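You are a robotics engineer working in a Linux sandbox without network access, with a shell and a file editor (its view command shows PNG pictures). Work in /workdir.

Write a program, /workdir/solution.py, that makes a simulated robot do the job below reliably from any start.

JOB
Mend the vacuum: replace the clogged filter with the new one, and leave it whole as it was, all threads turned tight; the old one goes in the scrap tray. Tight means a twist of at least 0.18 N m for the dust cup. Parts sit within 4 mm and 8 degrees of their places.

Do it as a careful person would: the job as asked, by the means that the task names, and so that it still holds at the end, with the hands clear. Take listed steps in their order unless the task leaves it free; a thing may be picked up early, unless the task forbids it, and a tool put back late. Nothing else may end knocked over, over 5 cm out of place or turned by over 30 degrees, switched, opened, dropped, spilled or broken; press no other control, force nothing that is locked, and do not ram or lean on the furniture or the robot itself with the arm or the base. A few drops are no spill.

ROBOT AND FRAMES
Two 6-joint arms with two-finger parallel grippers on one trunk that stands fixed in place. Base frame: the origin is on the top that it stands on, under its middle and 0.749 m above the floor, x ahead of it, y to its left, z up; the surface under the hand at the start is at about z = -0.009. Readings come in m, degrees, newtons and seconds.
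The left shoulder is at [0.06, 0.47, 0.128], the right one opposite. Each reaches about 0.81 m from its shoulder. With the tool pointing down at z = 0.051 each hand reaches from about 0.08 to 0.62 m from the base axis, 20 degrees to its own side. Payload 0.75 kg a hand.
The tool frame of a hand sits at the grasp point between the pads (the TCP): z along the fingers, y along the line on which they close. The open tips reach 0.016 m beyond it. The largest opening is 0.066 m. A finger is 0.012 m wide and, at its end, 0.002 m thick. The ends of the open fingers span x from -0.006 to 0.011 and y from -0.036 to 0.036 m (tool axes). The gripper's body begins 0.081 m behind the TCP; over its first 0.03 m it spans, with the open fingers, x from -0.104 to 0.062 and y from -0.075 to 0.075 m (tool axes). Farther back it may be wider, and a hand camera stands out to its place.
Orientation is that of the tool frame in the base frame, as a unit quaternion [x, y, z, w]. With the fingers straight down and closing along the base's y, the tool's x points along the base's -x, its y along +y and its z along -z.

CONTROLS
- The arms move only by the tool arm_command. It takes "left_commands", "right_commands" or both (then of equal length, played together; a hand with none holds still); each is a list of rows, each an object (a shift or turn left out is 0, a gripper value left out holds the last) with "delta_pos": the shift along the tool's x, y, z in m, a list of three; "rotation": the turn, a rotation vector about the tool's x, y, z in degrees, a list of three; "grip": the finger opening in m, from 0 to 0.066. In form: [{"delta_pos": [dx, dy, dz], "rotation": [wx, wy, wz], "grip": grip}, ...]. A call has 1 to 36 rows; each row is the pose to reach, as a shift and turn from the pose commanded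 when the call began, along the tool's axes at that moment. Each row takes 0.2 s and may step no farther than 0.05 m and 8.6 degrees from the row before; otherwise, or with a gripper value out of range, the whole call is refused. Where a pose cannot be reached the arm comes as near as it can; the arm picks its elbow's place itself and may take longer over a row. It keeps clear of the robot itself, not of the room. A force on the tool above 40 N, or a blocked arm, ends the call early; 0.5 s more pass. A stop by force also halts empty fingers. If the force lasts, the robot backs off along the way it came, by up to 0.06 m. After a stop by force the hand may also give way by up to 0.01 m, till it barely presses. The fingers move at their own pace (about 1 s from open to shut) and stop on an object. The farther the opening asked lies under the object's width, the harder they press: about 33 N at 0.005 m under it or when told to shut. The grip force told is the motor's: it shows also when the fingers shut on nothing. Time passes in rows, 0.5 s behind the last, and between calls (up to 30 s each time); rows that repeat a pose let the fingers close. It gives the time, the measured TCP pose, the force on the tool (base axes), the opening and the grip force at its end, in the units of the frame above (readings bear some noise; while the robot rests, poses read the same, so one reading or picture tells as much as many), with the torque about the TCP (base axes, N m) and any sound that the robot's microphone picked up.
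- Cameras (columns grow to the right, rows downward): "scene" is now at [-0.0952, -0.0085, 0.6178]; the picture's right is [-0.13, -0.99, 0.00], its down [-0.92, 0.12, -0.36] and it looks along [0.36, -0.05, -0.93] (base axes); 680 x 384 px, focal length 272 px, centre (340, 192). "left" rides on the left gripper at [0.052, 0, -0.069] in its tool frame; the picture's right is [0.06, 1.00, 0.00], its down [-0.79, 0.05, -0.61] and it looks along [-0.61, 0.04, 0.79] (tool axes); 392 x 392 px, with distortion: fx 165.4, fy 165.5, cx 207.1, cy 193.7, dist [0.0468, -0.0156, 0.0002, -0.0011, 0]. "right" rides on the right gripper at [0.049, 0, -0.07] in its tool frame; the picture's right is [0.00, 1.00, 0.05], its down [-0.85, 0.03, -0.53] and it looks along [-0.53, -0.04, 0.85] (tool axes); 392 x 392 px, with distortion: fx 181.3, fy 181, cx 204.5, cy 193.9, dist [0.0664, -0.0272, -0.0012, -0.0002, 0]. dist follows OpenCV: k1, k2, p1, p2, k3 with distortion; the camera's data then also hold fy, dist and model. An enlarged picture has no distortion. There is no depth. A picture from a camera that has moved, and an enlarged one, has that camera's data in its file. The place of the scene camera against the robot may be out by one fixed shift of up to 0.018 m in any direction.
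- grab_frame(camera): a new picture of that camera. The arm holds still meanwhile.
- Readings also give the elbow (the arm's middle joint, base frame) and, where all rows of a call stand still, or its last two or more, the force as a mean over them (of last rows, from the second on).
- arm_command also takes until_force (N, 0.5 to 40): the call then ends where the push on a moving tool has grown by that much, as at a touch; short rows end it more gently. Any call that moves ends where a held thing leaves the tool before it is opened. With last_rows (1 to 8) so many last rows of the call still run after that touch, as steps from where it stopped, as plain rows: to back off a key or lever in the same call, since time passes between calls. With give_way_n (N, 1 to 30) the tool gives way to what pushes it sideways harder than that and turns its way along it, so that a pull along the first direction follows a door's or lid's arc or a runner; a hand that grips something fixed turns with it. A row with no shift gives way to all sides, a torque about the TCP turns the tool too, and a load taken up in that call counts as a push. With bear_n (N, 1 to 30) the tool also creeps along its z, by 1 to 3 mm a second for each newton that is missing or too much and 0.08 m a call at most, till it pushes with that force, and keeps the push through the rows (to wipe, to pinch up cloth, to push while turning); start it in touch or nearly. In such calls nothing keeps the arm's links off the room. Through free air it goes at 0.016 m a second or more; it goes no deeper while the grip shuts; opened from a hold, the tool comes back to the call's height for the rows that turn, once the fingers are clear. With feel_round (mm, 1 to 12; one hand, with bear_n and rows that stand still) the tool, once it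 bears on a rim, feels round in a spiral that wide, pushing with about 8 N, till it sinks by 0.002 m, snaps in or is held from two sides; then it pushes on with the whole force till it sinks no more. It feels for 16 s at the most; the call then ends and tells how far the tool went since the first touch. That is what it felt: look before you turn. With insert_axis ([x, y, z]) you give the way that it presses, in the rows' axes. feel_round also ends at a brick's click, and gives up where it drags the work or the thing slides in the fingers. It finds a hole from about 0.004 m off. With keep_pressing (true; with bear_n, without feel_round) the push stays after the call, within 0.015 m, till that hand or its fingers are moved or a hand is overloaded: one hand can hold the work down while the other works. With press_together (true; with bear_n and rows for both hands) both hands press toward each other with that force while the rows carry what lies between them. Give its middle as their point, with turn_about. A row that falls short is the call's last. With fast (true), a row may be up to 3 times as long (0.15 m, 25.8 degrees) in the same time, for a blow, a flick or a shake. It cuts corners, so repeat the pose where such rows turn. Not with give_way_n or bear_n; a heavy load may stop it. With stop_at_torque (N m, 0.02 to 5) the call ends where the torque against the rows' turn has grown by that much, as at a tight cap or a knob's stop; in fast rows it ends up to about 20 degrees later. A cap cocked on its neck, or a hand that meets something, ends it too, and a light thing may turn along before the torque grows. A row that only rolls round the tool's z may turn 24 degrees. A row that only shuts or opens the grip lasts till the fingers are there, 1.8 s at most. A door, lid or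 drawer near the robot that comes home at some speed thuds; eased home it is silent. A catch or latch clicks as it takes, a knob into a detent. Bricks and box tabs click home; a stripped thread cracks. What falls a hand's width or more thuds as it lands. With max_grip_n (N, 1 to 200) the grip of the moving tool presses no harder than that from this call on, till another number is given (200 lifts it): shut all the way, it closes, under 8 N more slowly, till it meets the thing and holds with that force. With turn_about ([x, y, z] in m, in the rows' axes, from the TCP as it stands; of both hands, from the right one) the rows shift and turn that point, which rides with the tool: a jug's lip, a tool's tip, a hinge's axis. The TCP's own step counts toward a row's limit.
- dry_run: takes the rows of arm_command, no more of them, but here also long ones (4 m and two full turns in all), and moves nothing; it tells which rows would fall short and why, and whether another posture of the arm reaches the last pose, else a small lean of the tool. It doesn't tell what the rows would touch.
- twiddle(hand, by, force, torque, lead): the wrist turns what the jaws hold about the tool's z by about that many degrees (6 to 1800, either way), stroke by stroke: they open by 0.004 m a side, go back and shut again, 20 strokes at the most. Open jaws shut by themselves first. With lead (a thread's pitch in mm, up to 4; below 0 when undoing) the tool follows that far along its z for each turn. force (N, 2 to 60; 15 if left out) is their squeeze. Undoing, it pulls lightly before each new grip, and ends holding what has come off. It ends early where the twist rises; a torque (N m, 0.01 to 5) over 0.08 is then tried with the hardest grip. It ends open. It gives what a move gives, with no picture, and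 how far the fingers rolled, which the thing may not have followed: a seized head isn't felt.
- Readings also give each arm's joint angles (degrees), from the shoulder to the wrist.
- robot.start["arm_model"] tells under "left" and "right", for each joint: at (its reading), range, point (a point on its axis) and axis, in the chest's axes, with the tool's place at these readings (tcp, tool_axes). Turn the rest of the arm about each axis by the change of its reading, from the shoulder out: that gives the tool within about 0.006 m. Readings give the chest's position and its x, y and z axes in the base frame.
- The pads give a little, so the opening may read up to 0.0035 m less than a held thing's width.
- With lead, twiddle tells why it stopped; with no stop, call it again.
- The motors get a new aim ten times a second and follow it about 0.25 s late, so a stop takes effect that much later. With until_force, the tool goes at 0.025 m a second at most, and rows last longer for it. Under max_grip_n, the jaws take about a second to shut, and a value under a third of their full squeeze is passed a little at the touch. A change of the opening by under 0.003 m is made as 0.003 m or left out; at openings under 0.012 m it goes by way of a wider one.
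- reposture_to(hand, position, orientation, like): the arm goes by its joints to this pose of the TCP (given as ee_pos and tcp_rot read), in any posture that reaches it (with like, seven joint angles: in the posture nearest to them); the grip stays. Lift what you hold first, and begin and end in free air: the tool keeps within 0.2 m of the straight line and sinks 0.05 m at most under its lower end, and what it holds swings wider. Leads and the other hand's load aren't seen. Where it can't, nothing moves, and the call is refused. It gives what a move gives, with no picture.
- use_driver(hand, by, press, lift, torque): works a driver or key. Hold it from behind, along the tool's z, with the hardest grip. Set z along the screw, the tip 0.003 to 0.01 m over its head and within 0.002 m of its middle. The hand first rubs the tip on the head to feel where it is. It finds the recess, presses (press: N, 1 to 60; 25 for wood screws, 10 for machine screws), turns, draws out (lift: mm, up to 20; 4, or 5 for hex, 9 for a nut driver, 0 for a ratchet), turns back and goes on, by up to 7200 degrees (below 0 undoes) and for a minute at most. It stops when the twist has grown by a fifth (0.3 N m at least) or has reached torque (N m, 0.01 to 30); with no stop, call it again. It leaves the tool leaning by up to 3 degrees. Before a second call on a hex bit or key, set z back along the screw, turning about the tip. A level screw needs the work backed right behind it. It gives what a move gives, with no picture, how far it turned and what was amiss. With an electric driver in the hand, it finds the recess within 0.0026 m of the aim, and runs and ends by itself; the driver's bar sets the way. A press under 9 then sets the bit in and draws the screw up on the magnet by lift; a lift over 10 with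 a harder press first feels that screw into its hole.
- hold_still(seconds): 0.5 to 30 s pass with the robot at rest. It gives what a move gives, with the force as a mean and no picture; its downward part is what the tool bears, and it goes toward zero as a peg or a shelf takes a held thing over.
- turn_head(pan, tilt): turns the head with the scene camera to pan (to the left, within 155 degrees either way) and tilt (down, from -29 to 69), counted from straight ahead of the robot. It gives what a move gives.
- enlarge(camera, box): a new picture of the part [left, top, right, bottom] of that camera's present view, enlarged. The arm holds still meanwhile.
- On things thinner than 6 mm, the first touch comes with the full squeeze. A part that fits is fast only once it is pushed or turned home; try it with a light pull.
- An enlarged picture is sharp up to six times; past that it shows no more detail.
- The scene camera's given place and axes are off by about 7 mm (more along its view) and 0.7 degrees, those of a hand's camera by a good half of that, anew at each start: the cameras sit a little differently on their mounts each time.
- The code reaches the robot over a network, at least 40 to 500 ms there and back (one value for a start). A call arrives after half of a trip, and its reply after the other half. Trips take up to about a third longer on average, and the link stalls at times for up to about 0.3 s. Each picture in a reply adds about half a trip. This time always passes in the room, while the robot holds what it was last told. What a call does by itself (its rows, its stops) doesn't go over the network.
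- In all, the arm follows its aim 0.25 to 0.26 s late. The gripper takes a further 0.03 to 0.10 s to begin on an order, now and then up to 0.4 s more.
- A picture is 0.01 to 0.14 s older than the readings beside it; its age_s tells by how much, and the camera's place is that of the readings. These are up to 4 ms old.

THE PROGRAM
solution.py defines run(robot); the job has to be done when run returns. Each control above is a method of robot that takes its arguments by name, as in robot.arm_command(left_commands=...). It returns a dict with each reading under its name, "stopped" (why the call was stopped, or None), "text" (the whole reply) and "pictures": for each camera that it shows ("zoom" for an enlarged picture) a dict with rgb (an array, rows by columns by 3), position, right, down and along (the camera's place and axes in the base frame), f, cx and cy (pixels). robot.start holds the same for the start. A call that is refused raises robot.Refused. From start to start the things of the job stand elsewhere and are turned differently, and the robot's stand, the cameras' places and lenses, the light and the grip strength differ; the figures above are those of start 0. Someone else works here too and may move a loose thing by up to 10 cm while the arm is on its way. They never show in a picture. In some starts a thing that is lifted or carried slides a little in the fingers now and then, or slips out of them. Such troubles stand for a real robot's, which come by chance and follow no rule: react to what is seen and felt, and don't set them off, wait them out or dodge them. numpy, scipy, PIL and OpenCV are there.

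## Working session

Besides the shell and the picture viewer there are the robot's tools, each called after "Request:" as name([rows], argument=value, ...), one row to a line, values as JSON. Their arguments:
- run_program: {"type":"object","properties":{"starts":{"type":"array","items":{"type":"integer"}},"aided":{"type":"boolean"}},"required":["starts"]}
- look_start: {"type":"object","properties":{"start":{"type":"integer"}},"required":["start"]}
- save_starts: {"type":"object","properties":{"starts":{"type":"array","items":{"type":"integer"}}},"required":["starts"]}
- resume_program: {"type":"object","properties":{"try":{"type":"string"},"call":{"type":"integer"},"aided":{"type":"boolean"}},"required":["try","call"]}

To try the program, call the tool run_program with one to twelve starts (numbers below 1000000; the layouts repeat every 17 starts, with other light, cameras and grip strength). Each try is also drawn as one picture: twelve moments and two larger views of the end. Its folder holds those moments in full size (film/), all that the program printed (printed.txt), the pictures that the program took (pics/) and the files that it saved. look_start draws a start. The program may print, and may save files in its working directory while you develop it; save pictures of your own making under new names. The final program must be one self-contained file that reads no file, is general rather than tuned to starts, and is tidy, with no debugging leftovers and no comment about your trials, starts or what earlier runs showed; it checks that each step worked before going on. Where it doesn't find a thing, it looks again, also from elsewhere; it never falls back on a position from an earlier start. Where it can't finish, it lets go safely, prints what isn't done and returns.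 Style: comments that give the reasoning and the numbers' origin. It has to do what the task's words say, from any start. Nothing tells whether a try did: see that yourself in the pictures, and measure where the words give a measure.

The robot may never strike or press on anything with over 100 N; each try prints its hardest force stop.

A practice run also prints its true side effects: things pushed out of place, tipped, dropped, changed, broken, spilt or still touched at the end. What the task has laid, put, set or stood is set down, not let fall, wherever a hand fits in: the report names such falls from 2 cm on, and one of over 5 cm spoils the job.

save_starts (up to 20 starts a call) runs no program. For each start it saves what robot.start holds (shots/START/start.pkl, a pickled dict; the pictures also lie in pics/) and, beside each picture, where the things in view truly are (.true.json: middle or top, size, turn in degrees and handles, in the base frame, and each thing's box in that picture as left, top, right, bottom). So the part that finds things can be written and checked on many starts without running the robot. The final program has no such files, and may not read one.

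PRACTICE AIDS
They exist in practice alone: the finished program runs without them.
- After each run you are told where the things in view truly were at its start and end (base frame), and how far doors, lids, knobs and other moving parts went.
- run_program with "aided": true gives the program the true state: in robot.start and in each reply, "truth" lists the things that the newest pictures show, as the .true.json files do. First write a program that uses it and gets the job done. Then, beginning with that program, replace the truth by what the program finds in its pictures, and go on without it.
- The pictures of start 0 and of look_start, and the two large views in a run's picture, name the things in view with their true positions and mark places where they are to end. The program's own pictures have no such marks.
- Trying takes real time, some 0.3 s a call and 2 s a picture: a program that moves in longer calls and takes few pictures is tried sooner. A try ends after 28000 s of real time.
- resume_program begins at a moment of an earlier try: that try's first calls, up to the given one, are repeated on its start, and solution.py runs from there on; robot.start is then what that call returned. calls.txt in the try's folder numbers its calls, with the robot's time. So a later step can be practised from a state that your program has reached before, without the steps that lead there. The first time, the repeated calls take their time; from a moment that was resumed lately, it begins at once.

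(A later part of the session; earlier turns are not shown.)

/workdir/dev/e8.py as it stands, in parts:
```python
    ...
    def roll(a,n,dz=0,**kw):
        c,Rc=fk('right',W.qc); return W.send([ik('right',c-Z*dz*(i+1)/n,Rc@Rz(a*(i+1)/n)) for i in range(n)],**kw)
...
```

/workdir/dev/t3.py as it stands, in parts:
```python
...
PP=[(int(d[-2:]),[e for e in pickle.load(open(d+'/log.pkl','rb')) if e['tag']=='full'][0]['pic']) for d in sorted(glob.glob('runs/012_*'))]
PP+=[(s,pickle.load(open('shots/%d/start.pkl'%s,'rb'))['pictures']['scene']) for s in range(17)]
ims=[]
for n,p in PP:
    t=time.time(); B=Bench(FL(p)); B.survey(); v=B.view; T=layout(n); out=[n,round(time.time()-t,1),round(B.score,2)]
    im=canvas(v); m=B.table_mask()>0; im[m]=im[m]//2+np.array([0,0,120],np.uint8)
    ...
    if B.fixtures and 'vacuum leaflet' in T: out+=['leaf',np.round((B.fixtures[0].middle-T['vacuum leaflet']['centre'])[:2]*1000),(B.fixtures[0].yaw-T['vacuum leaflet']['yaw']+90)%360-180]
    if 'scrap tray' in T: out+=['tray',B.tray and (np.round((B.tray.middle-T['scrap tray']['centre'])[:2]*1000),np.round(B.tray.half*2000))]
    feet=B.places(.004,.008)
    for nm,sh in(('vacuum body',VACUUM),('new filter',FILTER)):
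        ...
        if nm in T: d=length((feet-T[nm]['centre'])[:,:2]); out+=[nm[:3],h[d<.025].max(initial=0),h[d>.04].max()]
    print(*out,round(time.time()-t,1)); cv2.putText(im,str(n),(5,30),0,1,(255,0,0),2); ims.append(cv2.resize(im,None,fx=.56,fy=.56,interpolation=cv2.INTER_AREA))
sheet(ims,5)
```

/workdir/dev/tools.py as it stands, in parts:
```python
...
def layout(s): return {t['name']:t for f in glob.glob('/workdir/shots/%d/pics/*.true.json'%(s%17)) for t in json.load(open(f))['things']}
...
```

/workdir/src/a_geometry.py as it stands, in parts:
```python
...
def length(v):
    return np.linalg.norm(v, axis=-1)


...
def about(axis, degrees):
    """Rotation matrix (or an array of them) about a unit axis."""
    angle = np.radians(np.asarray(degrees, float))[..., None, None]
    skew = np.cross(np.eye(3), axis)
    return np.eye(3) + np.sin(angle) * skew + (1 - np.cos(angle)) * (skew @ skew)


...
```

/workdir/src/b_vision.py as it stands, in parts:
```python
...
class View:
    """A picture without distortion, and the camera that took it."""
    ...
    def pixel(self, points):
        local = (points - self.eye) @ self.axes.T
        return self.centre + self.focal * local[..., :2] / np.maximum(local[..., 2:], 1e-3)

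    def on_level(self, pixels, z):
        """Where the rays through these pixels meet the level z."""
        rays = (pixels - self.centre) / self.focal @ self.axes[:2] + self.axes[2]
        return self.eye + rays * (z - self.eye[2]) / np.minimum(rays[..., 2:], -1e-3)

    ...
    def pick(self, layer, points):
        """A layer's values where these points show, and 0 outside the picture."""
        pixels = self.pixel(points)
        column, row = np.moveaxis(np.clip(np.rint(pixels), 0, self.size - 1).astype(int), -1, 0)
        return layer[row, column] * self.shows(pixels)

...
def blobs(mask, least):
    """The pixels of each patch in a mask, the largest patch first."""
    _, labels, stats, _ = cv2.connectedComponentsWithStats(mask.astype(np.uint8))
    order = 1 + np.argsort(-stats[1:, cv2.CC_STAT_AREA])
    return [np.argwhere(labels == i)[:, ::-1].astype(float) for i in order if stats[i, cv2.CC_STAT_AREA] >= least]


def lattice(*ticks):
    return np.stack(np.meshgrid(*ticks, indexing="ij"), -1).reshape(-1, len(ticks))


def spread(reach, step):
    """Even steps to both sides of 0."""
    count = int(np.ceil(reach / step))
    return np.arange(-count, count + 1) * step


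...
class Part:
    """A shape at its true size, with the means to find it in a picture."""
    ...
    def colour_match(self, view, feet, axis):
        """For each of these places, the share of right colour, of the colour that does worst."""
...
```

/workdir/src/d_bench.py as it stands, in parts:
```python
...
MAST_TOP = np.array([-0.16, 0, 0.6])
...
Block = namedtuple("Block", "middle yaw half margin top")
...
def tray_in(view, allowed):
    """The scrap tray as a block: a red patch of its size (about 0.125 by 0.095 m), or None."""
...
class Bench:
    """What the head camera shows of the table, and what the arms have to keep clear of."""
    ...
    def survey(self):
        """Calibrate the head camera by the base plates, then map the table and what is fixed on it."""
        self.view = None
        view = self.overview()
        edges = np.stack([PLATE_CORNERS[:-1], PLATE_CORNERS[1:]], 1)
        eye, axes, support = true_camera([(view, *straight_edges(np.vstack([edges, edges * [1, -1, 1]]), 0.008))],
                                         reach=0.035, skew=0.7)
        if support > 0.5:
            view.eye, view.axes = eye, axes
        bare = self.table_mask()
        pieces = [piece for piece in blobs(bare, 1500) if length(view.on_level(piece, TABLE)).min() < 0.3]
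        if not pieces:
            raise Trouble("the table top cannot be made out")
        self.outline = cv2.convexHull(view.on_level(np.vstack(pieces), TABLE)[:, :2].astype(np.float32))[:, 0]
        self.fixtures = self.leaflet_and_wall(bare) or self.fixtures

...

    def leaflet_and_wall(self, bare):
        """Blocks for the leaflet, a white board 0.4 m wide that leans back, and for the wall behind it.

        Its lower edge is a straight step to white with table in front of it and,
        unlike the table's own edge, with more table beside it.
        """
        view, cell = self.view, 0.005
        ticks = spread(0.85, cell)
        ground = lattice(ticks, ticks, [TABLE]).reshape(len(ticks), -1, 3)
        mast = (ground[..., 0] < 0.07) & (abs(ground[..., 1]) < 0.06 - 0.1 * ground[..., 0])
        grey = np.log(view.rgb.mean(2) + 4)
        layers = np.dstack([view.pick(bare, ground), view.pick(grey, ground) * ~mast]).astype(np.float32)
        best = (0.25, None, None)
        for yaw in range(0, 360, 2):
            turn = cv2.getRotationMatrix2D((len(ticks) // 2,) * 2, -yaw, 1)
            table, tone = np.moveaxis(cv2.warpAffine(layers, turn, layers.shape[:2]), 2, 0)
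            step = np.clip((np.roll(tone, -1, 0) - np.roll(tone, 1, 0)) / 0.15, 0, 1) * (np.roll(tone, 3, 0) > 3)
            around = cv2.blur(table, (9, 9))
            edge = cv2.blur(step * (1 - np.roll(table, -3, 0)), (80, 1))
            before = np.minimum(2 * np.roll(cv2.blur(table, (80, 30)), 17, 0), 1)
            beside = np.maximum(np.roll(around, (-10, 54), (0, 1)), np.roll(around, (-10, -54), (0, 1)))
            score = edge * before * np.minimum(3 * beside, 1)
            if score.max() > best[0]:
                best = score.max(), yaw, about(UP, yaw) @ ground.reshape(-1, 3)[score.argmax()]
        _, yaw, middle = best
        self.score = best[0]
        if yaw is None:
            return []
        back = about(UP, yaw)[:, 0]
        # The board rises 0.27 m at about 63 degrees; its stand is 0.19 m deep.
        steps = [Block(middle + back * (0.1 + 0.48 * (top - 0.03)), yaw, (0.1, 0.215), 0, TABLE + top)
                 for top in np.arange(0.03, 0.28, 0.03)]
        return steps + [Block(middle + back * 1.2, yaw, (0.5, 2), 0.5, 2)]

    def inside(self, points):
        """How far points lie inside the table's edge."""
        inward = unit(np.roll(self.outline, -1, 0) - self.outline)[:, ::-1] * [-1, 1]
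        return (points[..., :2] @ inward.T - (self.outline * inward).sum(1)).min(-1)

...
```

View /tmp/a.png

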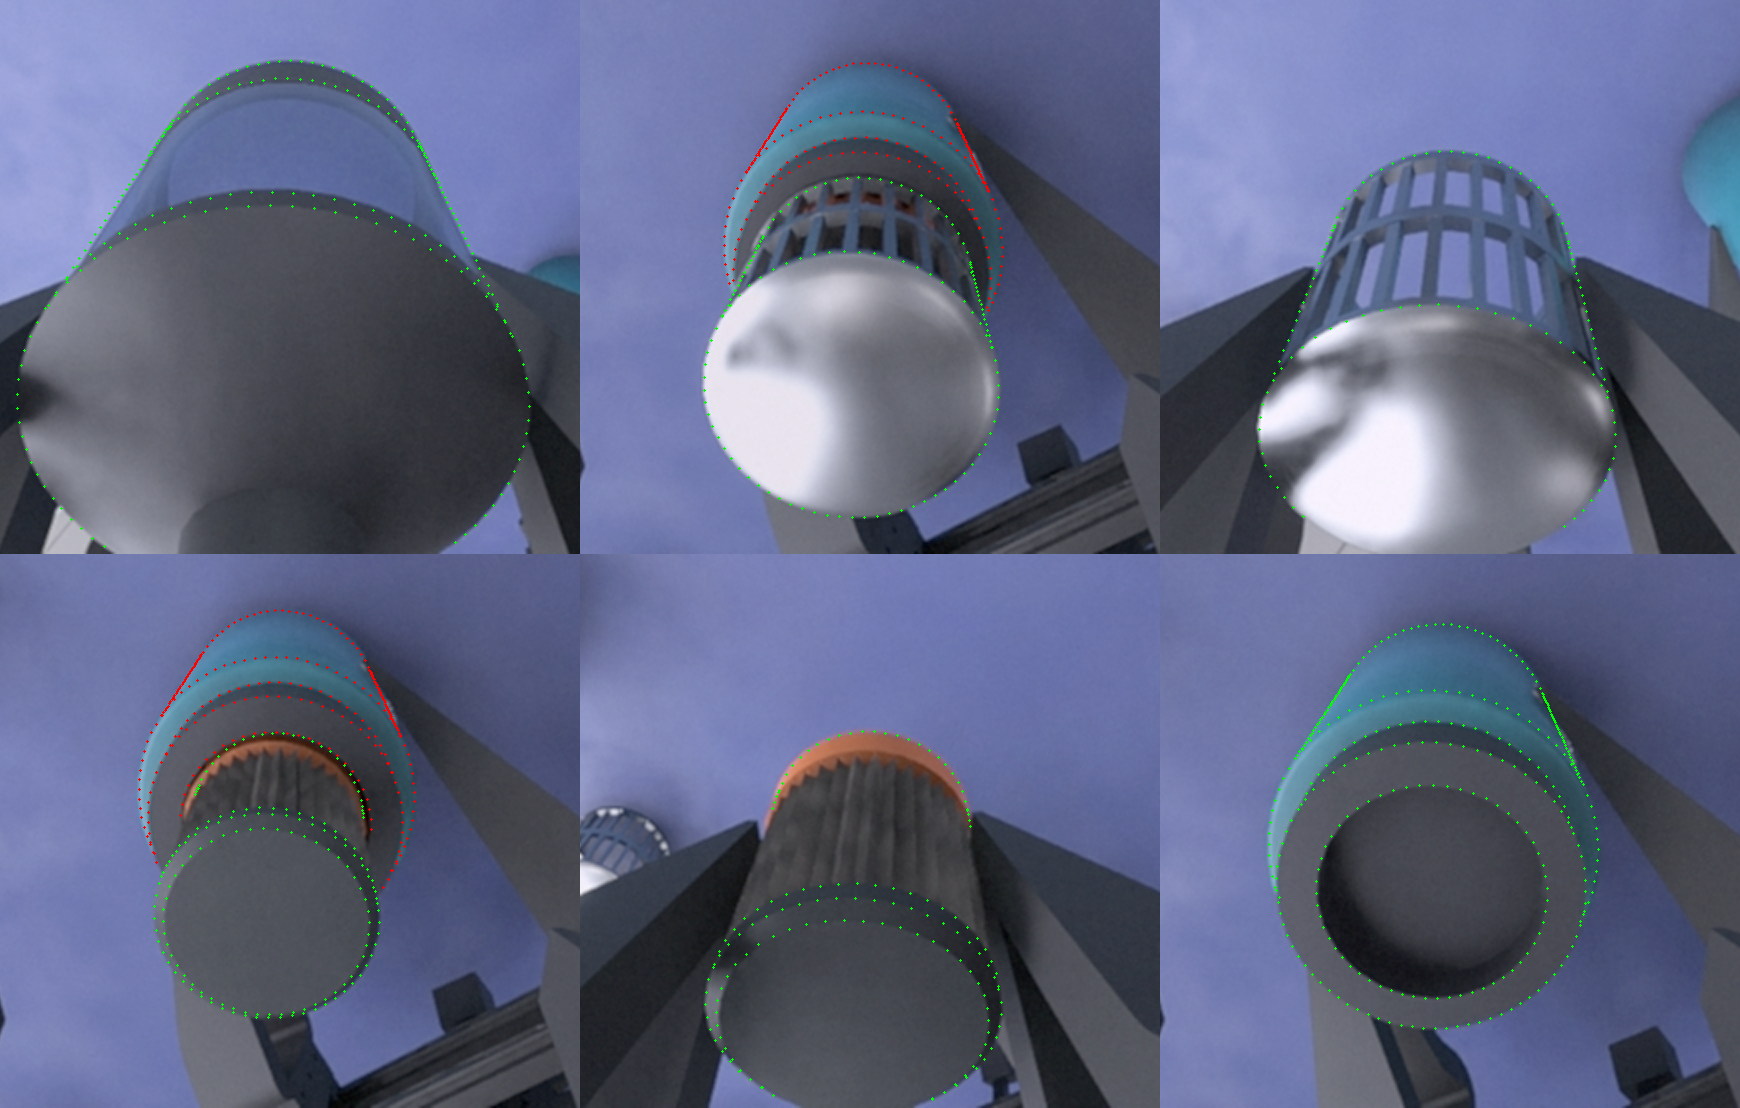

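```bash
cd /workdir && python3 - <<'E'
s=open('src/d_bench.py').read()
a=s.index('        Its lower edge is a straight'); b=s.index('        _, yaw, middle = best')
s=s[:a]+'''        Seen from above, its lower edge is a straight step from table to white that
        ends at both sides, with no more than about 0.3 m of table behind it.
        """
        view, ticks = self.view, spread(0.85, 0.005)
        ground = lattice(ticks, ticks, [TABLE]).reshape(len(ticks), -1, 3)
        mast = (ground[..., 0] < 0.07) & (abs(ground[..., 1]) < 0.06 - 0.1 * ground[..., 0])
        layers = np.dstack([view.pick(bare, ground), view.pick(np.log(view.rgb.mean(2) + 4), ground),
                            (self.inside(ground) > -0.02) & ~mast]).astype(np.float32)
        best = (0.2, None, None)
        for yaw in range(0, 360, 2):
            # Turned so that the rows, 5 mm apart, run along the edge that is tried.
            turn = cv2.getRotationMatrix2D((len(ticks) // 2,) * 2, -yaw, 1)
            table, tone, valid = np.moveaxis(cv2.warpAffine(layers, turn, layers.shape[:2]), 2, 0)
            step = np.clip((np.roll(tone, -1, 0) - np.roll(tone, 1, 0)) / 0.15, 0, 1)
            step *= valid * (1 - np.roll(table, -3, 0))
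            goes_on = cv2.dilate(cv2.blur(step, (10, 1)), np.ones((3, 1)))
            score = cv2.blur(step, (80, 1)) - 0.5 * np.maximum(np.roll(goes_on, 52, 1), np.roll(goes_on, -52, 1))
            score *= np.minimum(2 * np.roll(cv2.blur(table, (80, 30)), 17, 0), 1)
            behind = (self.outline @ about(UP, yaw)[:2, 0]).max() - ticks[:, None]
            score *= (behind > 0.08) & (behind < 0.36)
            if score.max() > best[0]:
                best = score.max(), yaw, about(UP, yaw) @ ground.reshape(-1, 3)[score.argmax()]
'''+s[b:]
open('src/d_bench.py','w').write(s)
s=open('dev/t3.py').read()
s=s.replace("for s in range(17)]","for s in (0,1,2,4,7,8,9,11,12,13,14,16)]")
a=s.index("    feet=B.places"); b=s.index("    print(*out")
s=s[:a]+s[b:]
s=s.replace("    if 'scrap tray' in T: out+=","    if 0: out+=")
open('dev/t3.py','w').write(s)
E
rm /tmp/a.png; python3 dev/t3.py
```

```text
17 0.4 0.63 0.4
18 0.4 0.88 leaf [9. 2.] 1.0 0.4
19 0.4 0.98 leaf [12.  3.] 0.0 0.4
20 0.4 0.89 leaf [ 8. -2.] -1.0 0.4
22 0.3 0.96 leaf [16. 16.] 1.0 0.4
23 0.4 0.99 leaf [14.  9.] -1.0 0.4
24 0.4 1.0 leaf [18.  0.] 0.0 0.4
25 0.3 1.0 0.4
26 0.4 0.99 leaf [16.  1.] 0.0 0.4
27 0.4 0.76 0.4
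29 0.4 0.99 leaf [11. -5.] 1.0 0.4
32 0.4 0.84 leaf [13. -2.] 1.0 0.4
0 0.4 0.7 0.4
1 0.4 0.88 leaf [12. 10.] -1.0 0.4
2 0.4 0.62 leaf [ 44. 146.] -4.0 0.4
4 0.4 1.0 leaf [12. 10.] 0.0 0.4
7 0.4 1.0 leaf [18.  0.] 0.0 0.4
8 0.4 0.99 0.4
9 0.4 1.0 leaf [20. -5.] 0.0 0.4
11 0.3 1.0 0.4
12 0.3 0.97 leaf [21.  7.] 1.0 0.3
13 0.3 1.0 0.4
14 0.3 0.91 leaf [21. -1.] -1.0 0.4
16 0.4 0.68 leaf [204. 540.] 12.0 0.4
```

View /tmp/a.png

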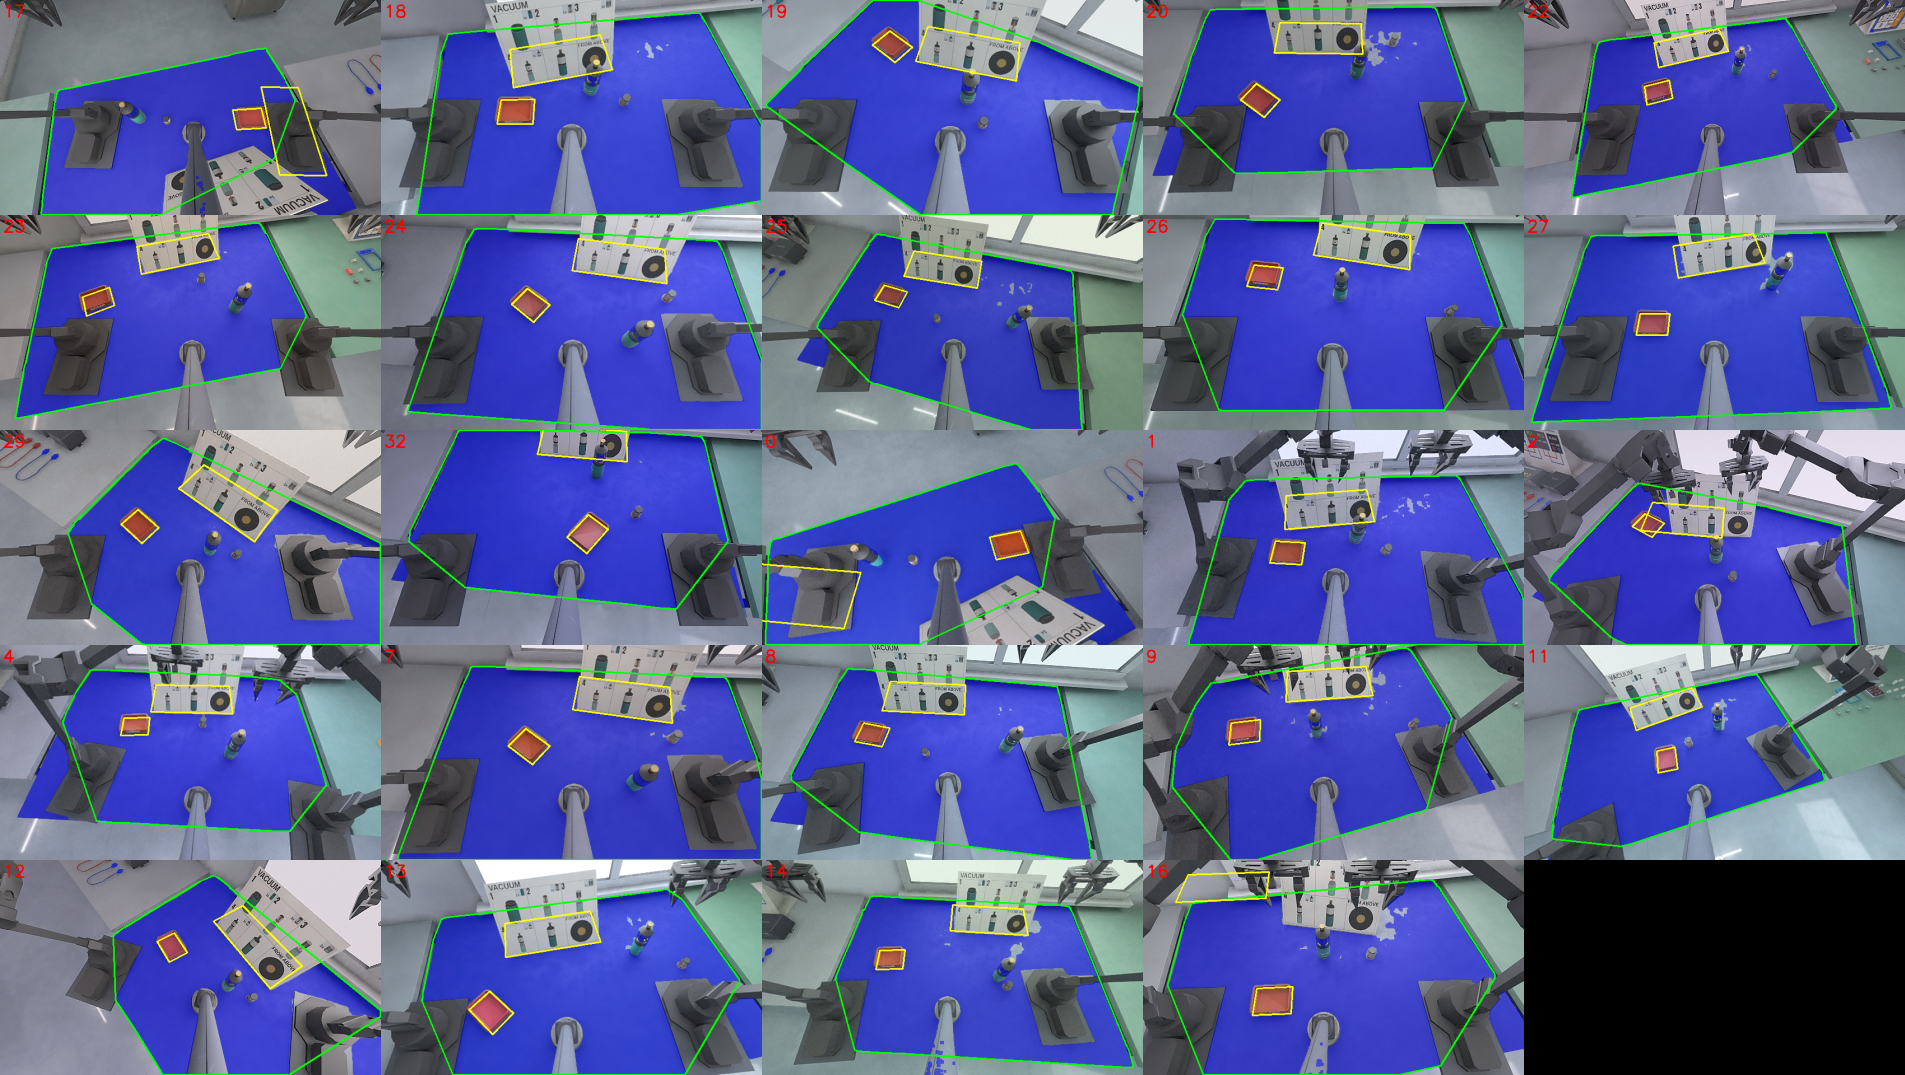

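```bash
cd /workdir && python3 - <<'E'
s=open('src/d_bench.py').read()
a=s.index('    def leaflet_and_wall'); b=s.index('    def inside')
s=s[:a]+'''    def leaflet_and_wall(self, bare):
        """Blocks for the leaflet and for the wall that it stands in front of.

        The leaflet is a white board 0.4 m wide that rises 0.26 m at about 63 degrees,
        on a stand 0.19 m deep. It is where such a board would look white, with table round it.
        """
        view = self.view
        tone = view.rgb.min(2)
        white = np.where(bare, -1, tone > 1.1 * np.median(tone[bare > 0])).astype(np.float32)
        for centre in np.linspace(0, 0.7, 60)[:, None] * MAST_TOP:
            size = 0.04 * view.focal / ((centre - view.eye) @ view.axes[2])
            cv2.circle(white, view.pixel(centre).astype(int).tolist(), int(size), 0, -1)
        board = np.vstack([lattice([0.008, 0.03, 0.12], np.linspace(-0.185, 0.185, 10)),
                           lattice([0.015, 0.045, 0.06, 0.08], [-0.19, 0.19])])
        board = np.c_[0.51 * board[:, 0], board[:, ::-1]]
        around = np.vstack([lattice([-0.01], np.linspace(-0.2, 0.2, 12), [0]), board[-8:] * [1, 1.16, 1]])
        places = lattice(np.arange(-0.4, 0.8, 0.008), spread(0.8, 0.008), [TABLE])
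        border = cv2.dilate(1 - bare, np.ones((5, 5)))
        places = places[(self.inside(places) > 0.03) & (view.pick(border, places) > 0)]
        yaws = np.arange(0, 360, 3)
        scores = np.array([view.pick(white, places[:, None] + board @ about(UP, -yaw)).mean(1)
                           - view.pick(white, places[:, None] + around @ about(UP, -yaw)).mean(1) for yaw in yaws])
        self.score = scores.max(); self.scores=scores
        if scores.max() < 0.7:
            return []
        turn, place = np.unravel_index(scores.argmax(), scores.shape)
        yaw, middle, back = yaws[turn], places[place], about(UP, yaws[turn])[:, 0]
        steps = [Block(middle + back * (0.1 + 0.48 * (top - 0.03)), yaw, (0.1, 0.215), 0, TABLE + top)
                 for top in np.arange(0.03, 0.28, 0.03)]
        return steps + [Block(middle + back * 1.2, yaw, (0.5, 2), 0.5, 2)]

'''+s[b:]
s=s.replace("for piece in blobs(bare, 1500) if length(view.on_level(piece, TABLE)).min() < 0.3]","for piece in blobs(bare, 500) if length(view.on_level(piece, TABLE)).min() < 0.6]")
open('src/d_bench.py','w').write(s)
s=open('dev/t3.py').read()
s=s.replace("round(B.score,2)]","round(B.score,2),np.roll(B.scores.max(1),-B.scores.max(1).argmax())[10:-10].max().round(2),B.fixtures[0].middle[:2],B.fixtures[0].yaw,round(cv2.contourArea(B.outline),2)]")
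open('dev/t3.py','w').write(s)
E
python3 dev/t3.py; cat > dev/t4.py <<'E'
exec(open('dev/tools.py').read())
class FL:
    def __init__(s,p): s.p=p
    def call(s,c,**k): return dict(pictures=dict(scene=s.p))
for d in sorted(glob.glob('runs/012_*')):
    n=int(d[-2:]); L=pickle.load(open(d+'/log.pkl','rb')); B=Bench(FL([e for e in L if e['tag']=='full'][0]['pic'])); B.survey(); B.tray=tray_in(B.view,lambda p:B.inside(p)>0); T=layout(n)
    feet=B.places(.003,.008); out=[]
    h=np.max([Part('',FILTER,1,0).colour_match(View(e['pic'],B.view.eye,B.view.axes),feet,UP) for e in L if e['tag']=='tile'],0)
    for i in range(4):
        f=feet[h.argmax()]; out+=[h.max(),np.round((f-T['new filter']['centre'])[:2]*1000)]; h[length(feet-f)<.03]=0
    print(n,*out); B.link=None; pickle.dump(B,open('/tmp/bench%d.pkl'%(n%17),'wb'))
E
python3 dev/t4.py
```

```text
17 2.7 1.26 1.18 [-0.2071 -0.1109] 198 0.9 2.7
18 2.6 1.82 1.24 [0.3618 0.0528] 12 1.01 leaf [9. 4.] 1.0 2.6
19 2.3 1.79 1.38 [ 0.4018 -0.0928] 348 0.92 leaf [ 12. -10.] 0.0 2.3
20 2.2 1.62 1.25 [0.54  0.064] 0 1.03 leaf [11.  1.] 1.0 2.2
22 2.1 1.95 1.21 [0.5606 0.1139] 15 1.08 leaf [21.  2.] 0.0 2.1
23 1.8 1.89 1.28 [0.5686 0.0659] 15 1.04 leaf [11. -6.] 0.0 1.8
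24 2.2 1.95 1.21 [ 0.4588 -0.2396] 351 1.05 leaf [20. -7.] 1.0 2.2
25 2.4 1.92 1.26 [0.4966 0.0541] 345 1.06 2.4
26 2.0 1.95 1.17 [ 0.5388 -0.1436] 351 1.01 leaf [22.  2.] 1.0 2.0
27 2.4 1.85 1.18 [ 0.5068 -0.0404] 9 1.06 2.4
29 2.1 1.84 1.22 [ 0.3543 -0.1789] 318 0.85 leaf [ 9. -9.] -1.0 2.2
32 1.6 1.53 0.92 [ 0.6515 -0.0665] 354 1.01 leaf [3. 2.] 1.0 1.6
0 2.2 1.2 1.17 [-0.2071 -0.1109] 198 0.81 2.2
1 2.6 1.77 1.27 [0.3628 0.0556] 9 0.97 leaf [10.  7.] -2.0 2.6
2 2.2 1.77 1.25 [ 0.4018 -0.0848] 348 0.87 leaf [12. -2.] 0.0 2.2
4 2.2 1.87 1.26 [0.5308 0.1196] 9 1.02 leaf [7. 5.] -1.0 2.2
7 2.1 1.89 1.16 [ 0.4508 -0.2476] 351 1.0 leaf [ 12. -15.] 1.0 2.1
8 2.1 1.92 1.31 [0.4898 0.0592] 348 1.03 2.2
9 2.1 1.74 1.0 [ 0.5298 -0.1488] 348 1.0 leaf [13. -3.] -2.0 2.1
11 2.1 1.95 1.16 [ 0.612 -0.04 ] 0 1.05 2.1
12 2.0 1.92 1.2 [ 0.3543 -0.1709] 318 0.78 leaf [ 9. -1.] -1.0 2.0
13 2.0 1.95 1.24 [0.4675 0.0425] 6 0.96 2.0
14 1.9 1.69 1.09 [ 0.4915 -0.2665] 354 1.03 leaf [9. 1.] 1.0 2.0
16 2.0 1.39 0.93 [ 0.5308 -0.0396] 351 0.97 leaf [12.  4.] 1.0 2.1
17 1.0 [2. 2.] 0.8 [  74. -379.] 0.8 [  80. -484.] 0.6 [  77. -421.]
18 1.0 [3. 1.] 0.0 [-378. -137.] 0.0 [-378. -137.] 0.0 [-378. -137.]
19 0.8 [3. 0.] 0.2 [216.  12.] 0.2 [222.  42.] 0.0 [-282.   93.]
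20 1.0 [1. 0.] 1.0 [ 13. 141.] 0.4 [-269.  552.] 0.4 [-251.  579.]
22 1.0 [-48. 699.] 1.0 [-39. 660.] 1.0 [-30. 630.] 1.0 [-21. 600.]
23 1.0 [-44. 503.] 1.0 [ -23. -241.] 1.0 [ 4. -1.] 0.0 [-599.  686.]
24 1.0 [ 5. -3.] 0.4 [-121.   90.] 0.2 [-118.   60.] 0.0 [-469. -198.]
25 1.0 [149. 338.] 1.0 [179. 326.] 1.0 [194. 218.] 1.0 [206. 254.]
26 1.0 [ 5. -1.] 0.4 [224. 410.] 0.0 [-337.  110.] 0.0 [-337.  110.]
27 0.4 [ 82. -52.] 0.0 [-617.  866.] 0.0 [-617.  866.] 0.0 [-617.  866.]
29 1.0 [101.  75.] 0.8 [ 5. -3.] 0.0 [-301.  -27.] 0.0 [-301.  -27.]
32 1.0 [ 5. -1.] 0.0 [-346.  -79.] 0.0 [-346.  -79.] 0.0 [-346.  -79.]
```

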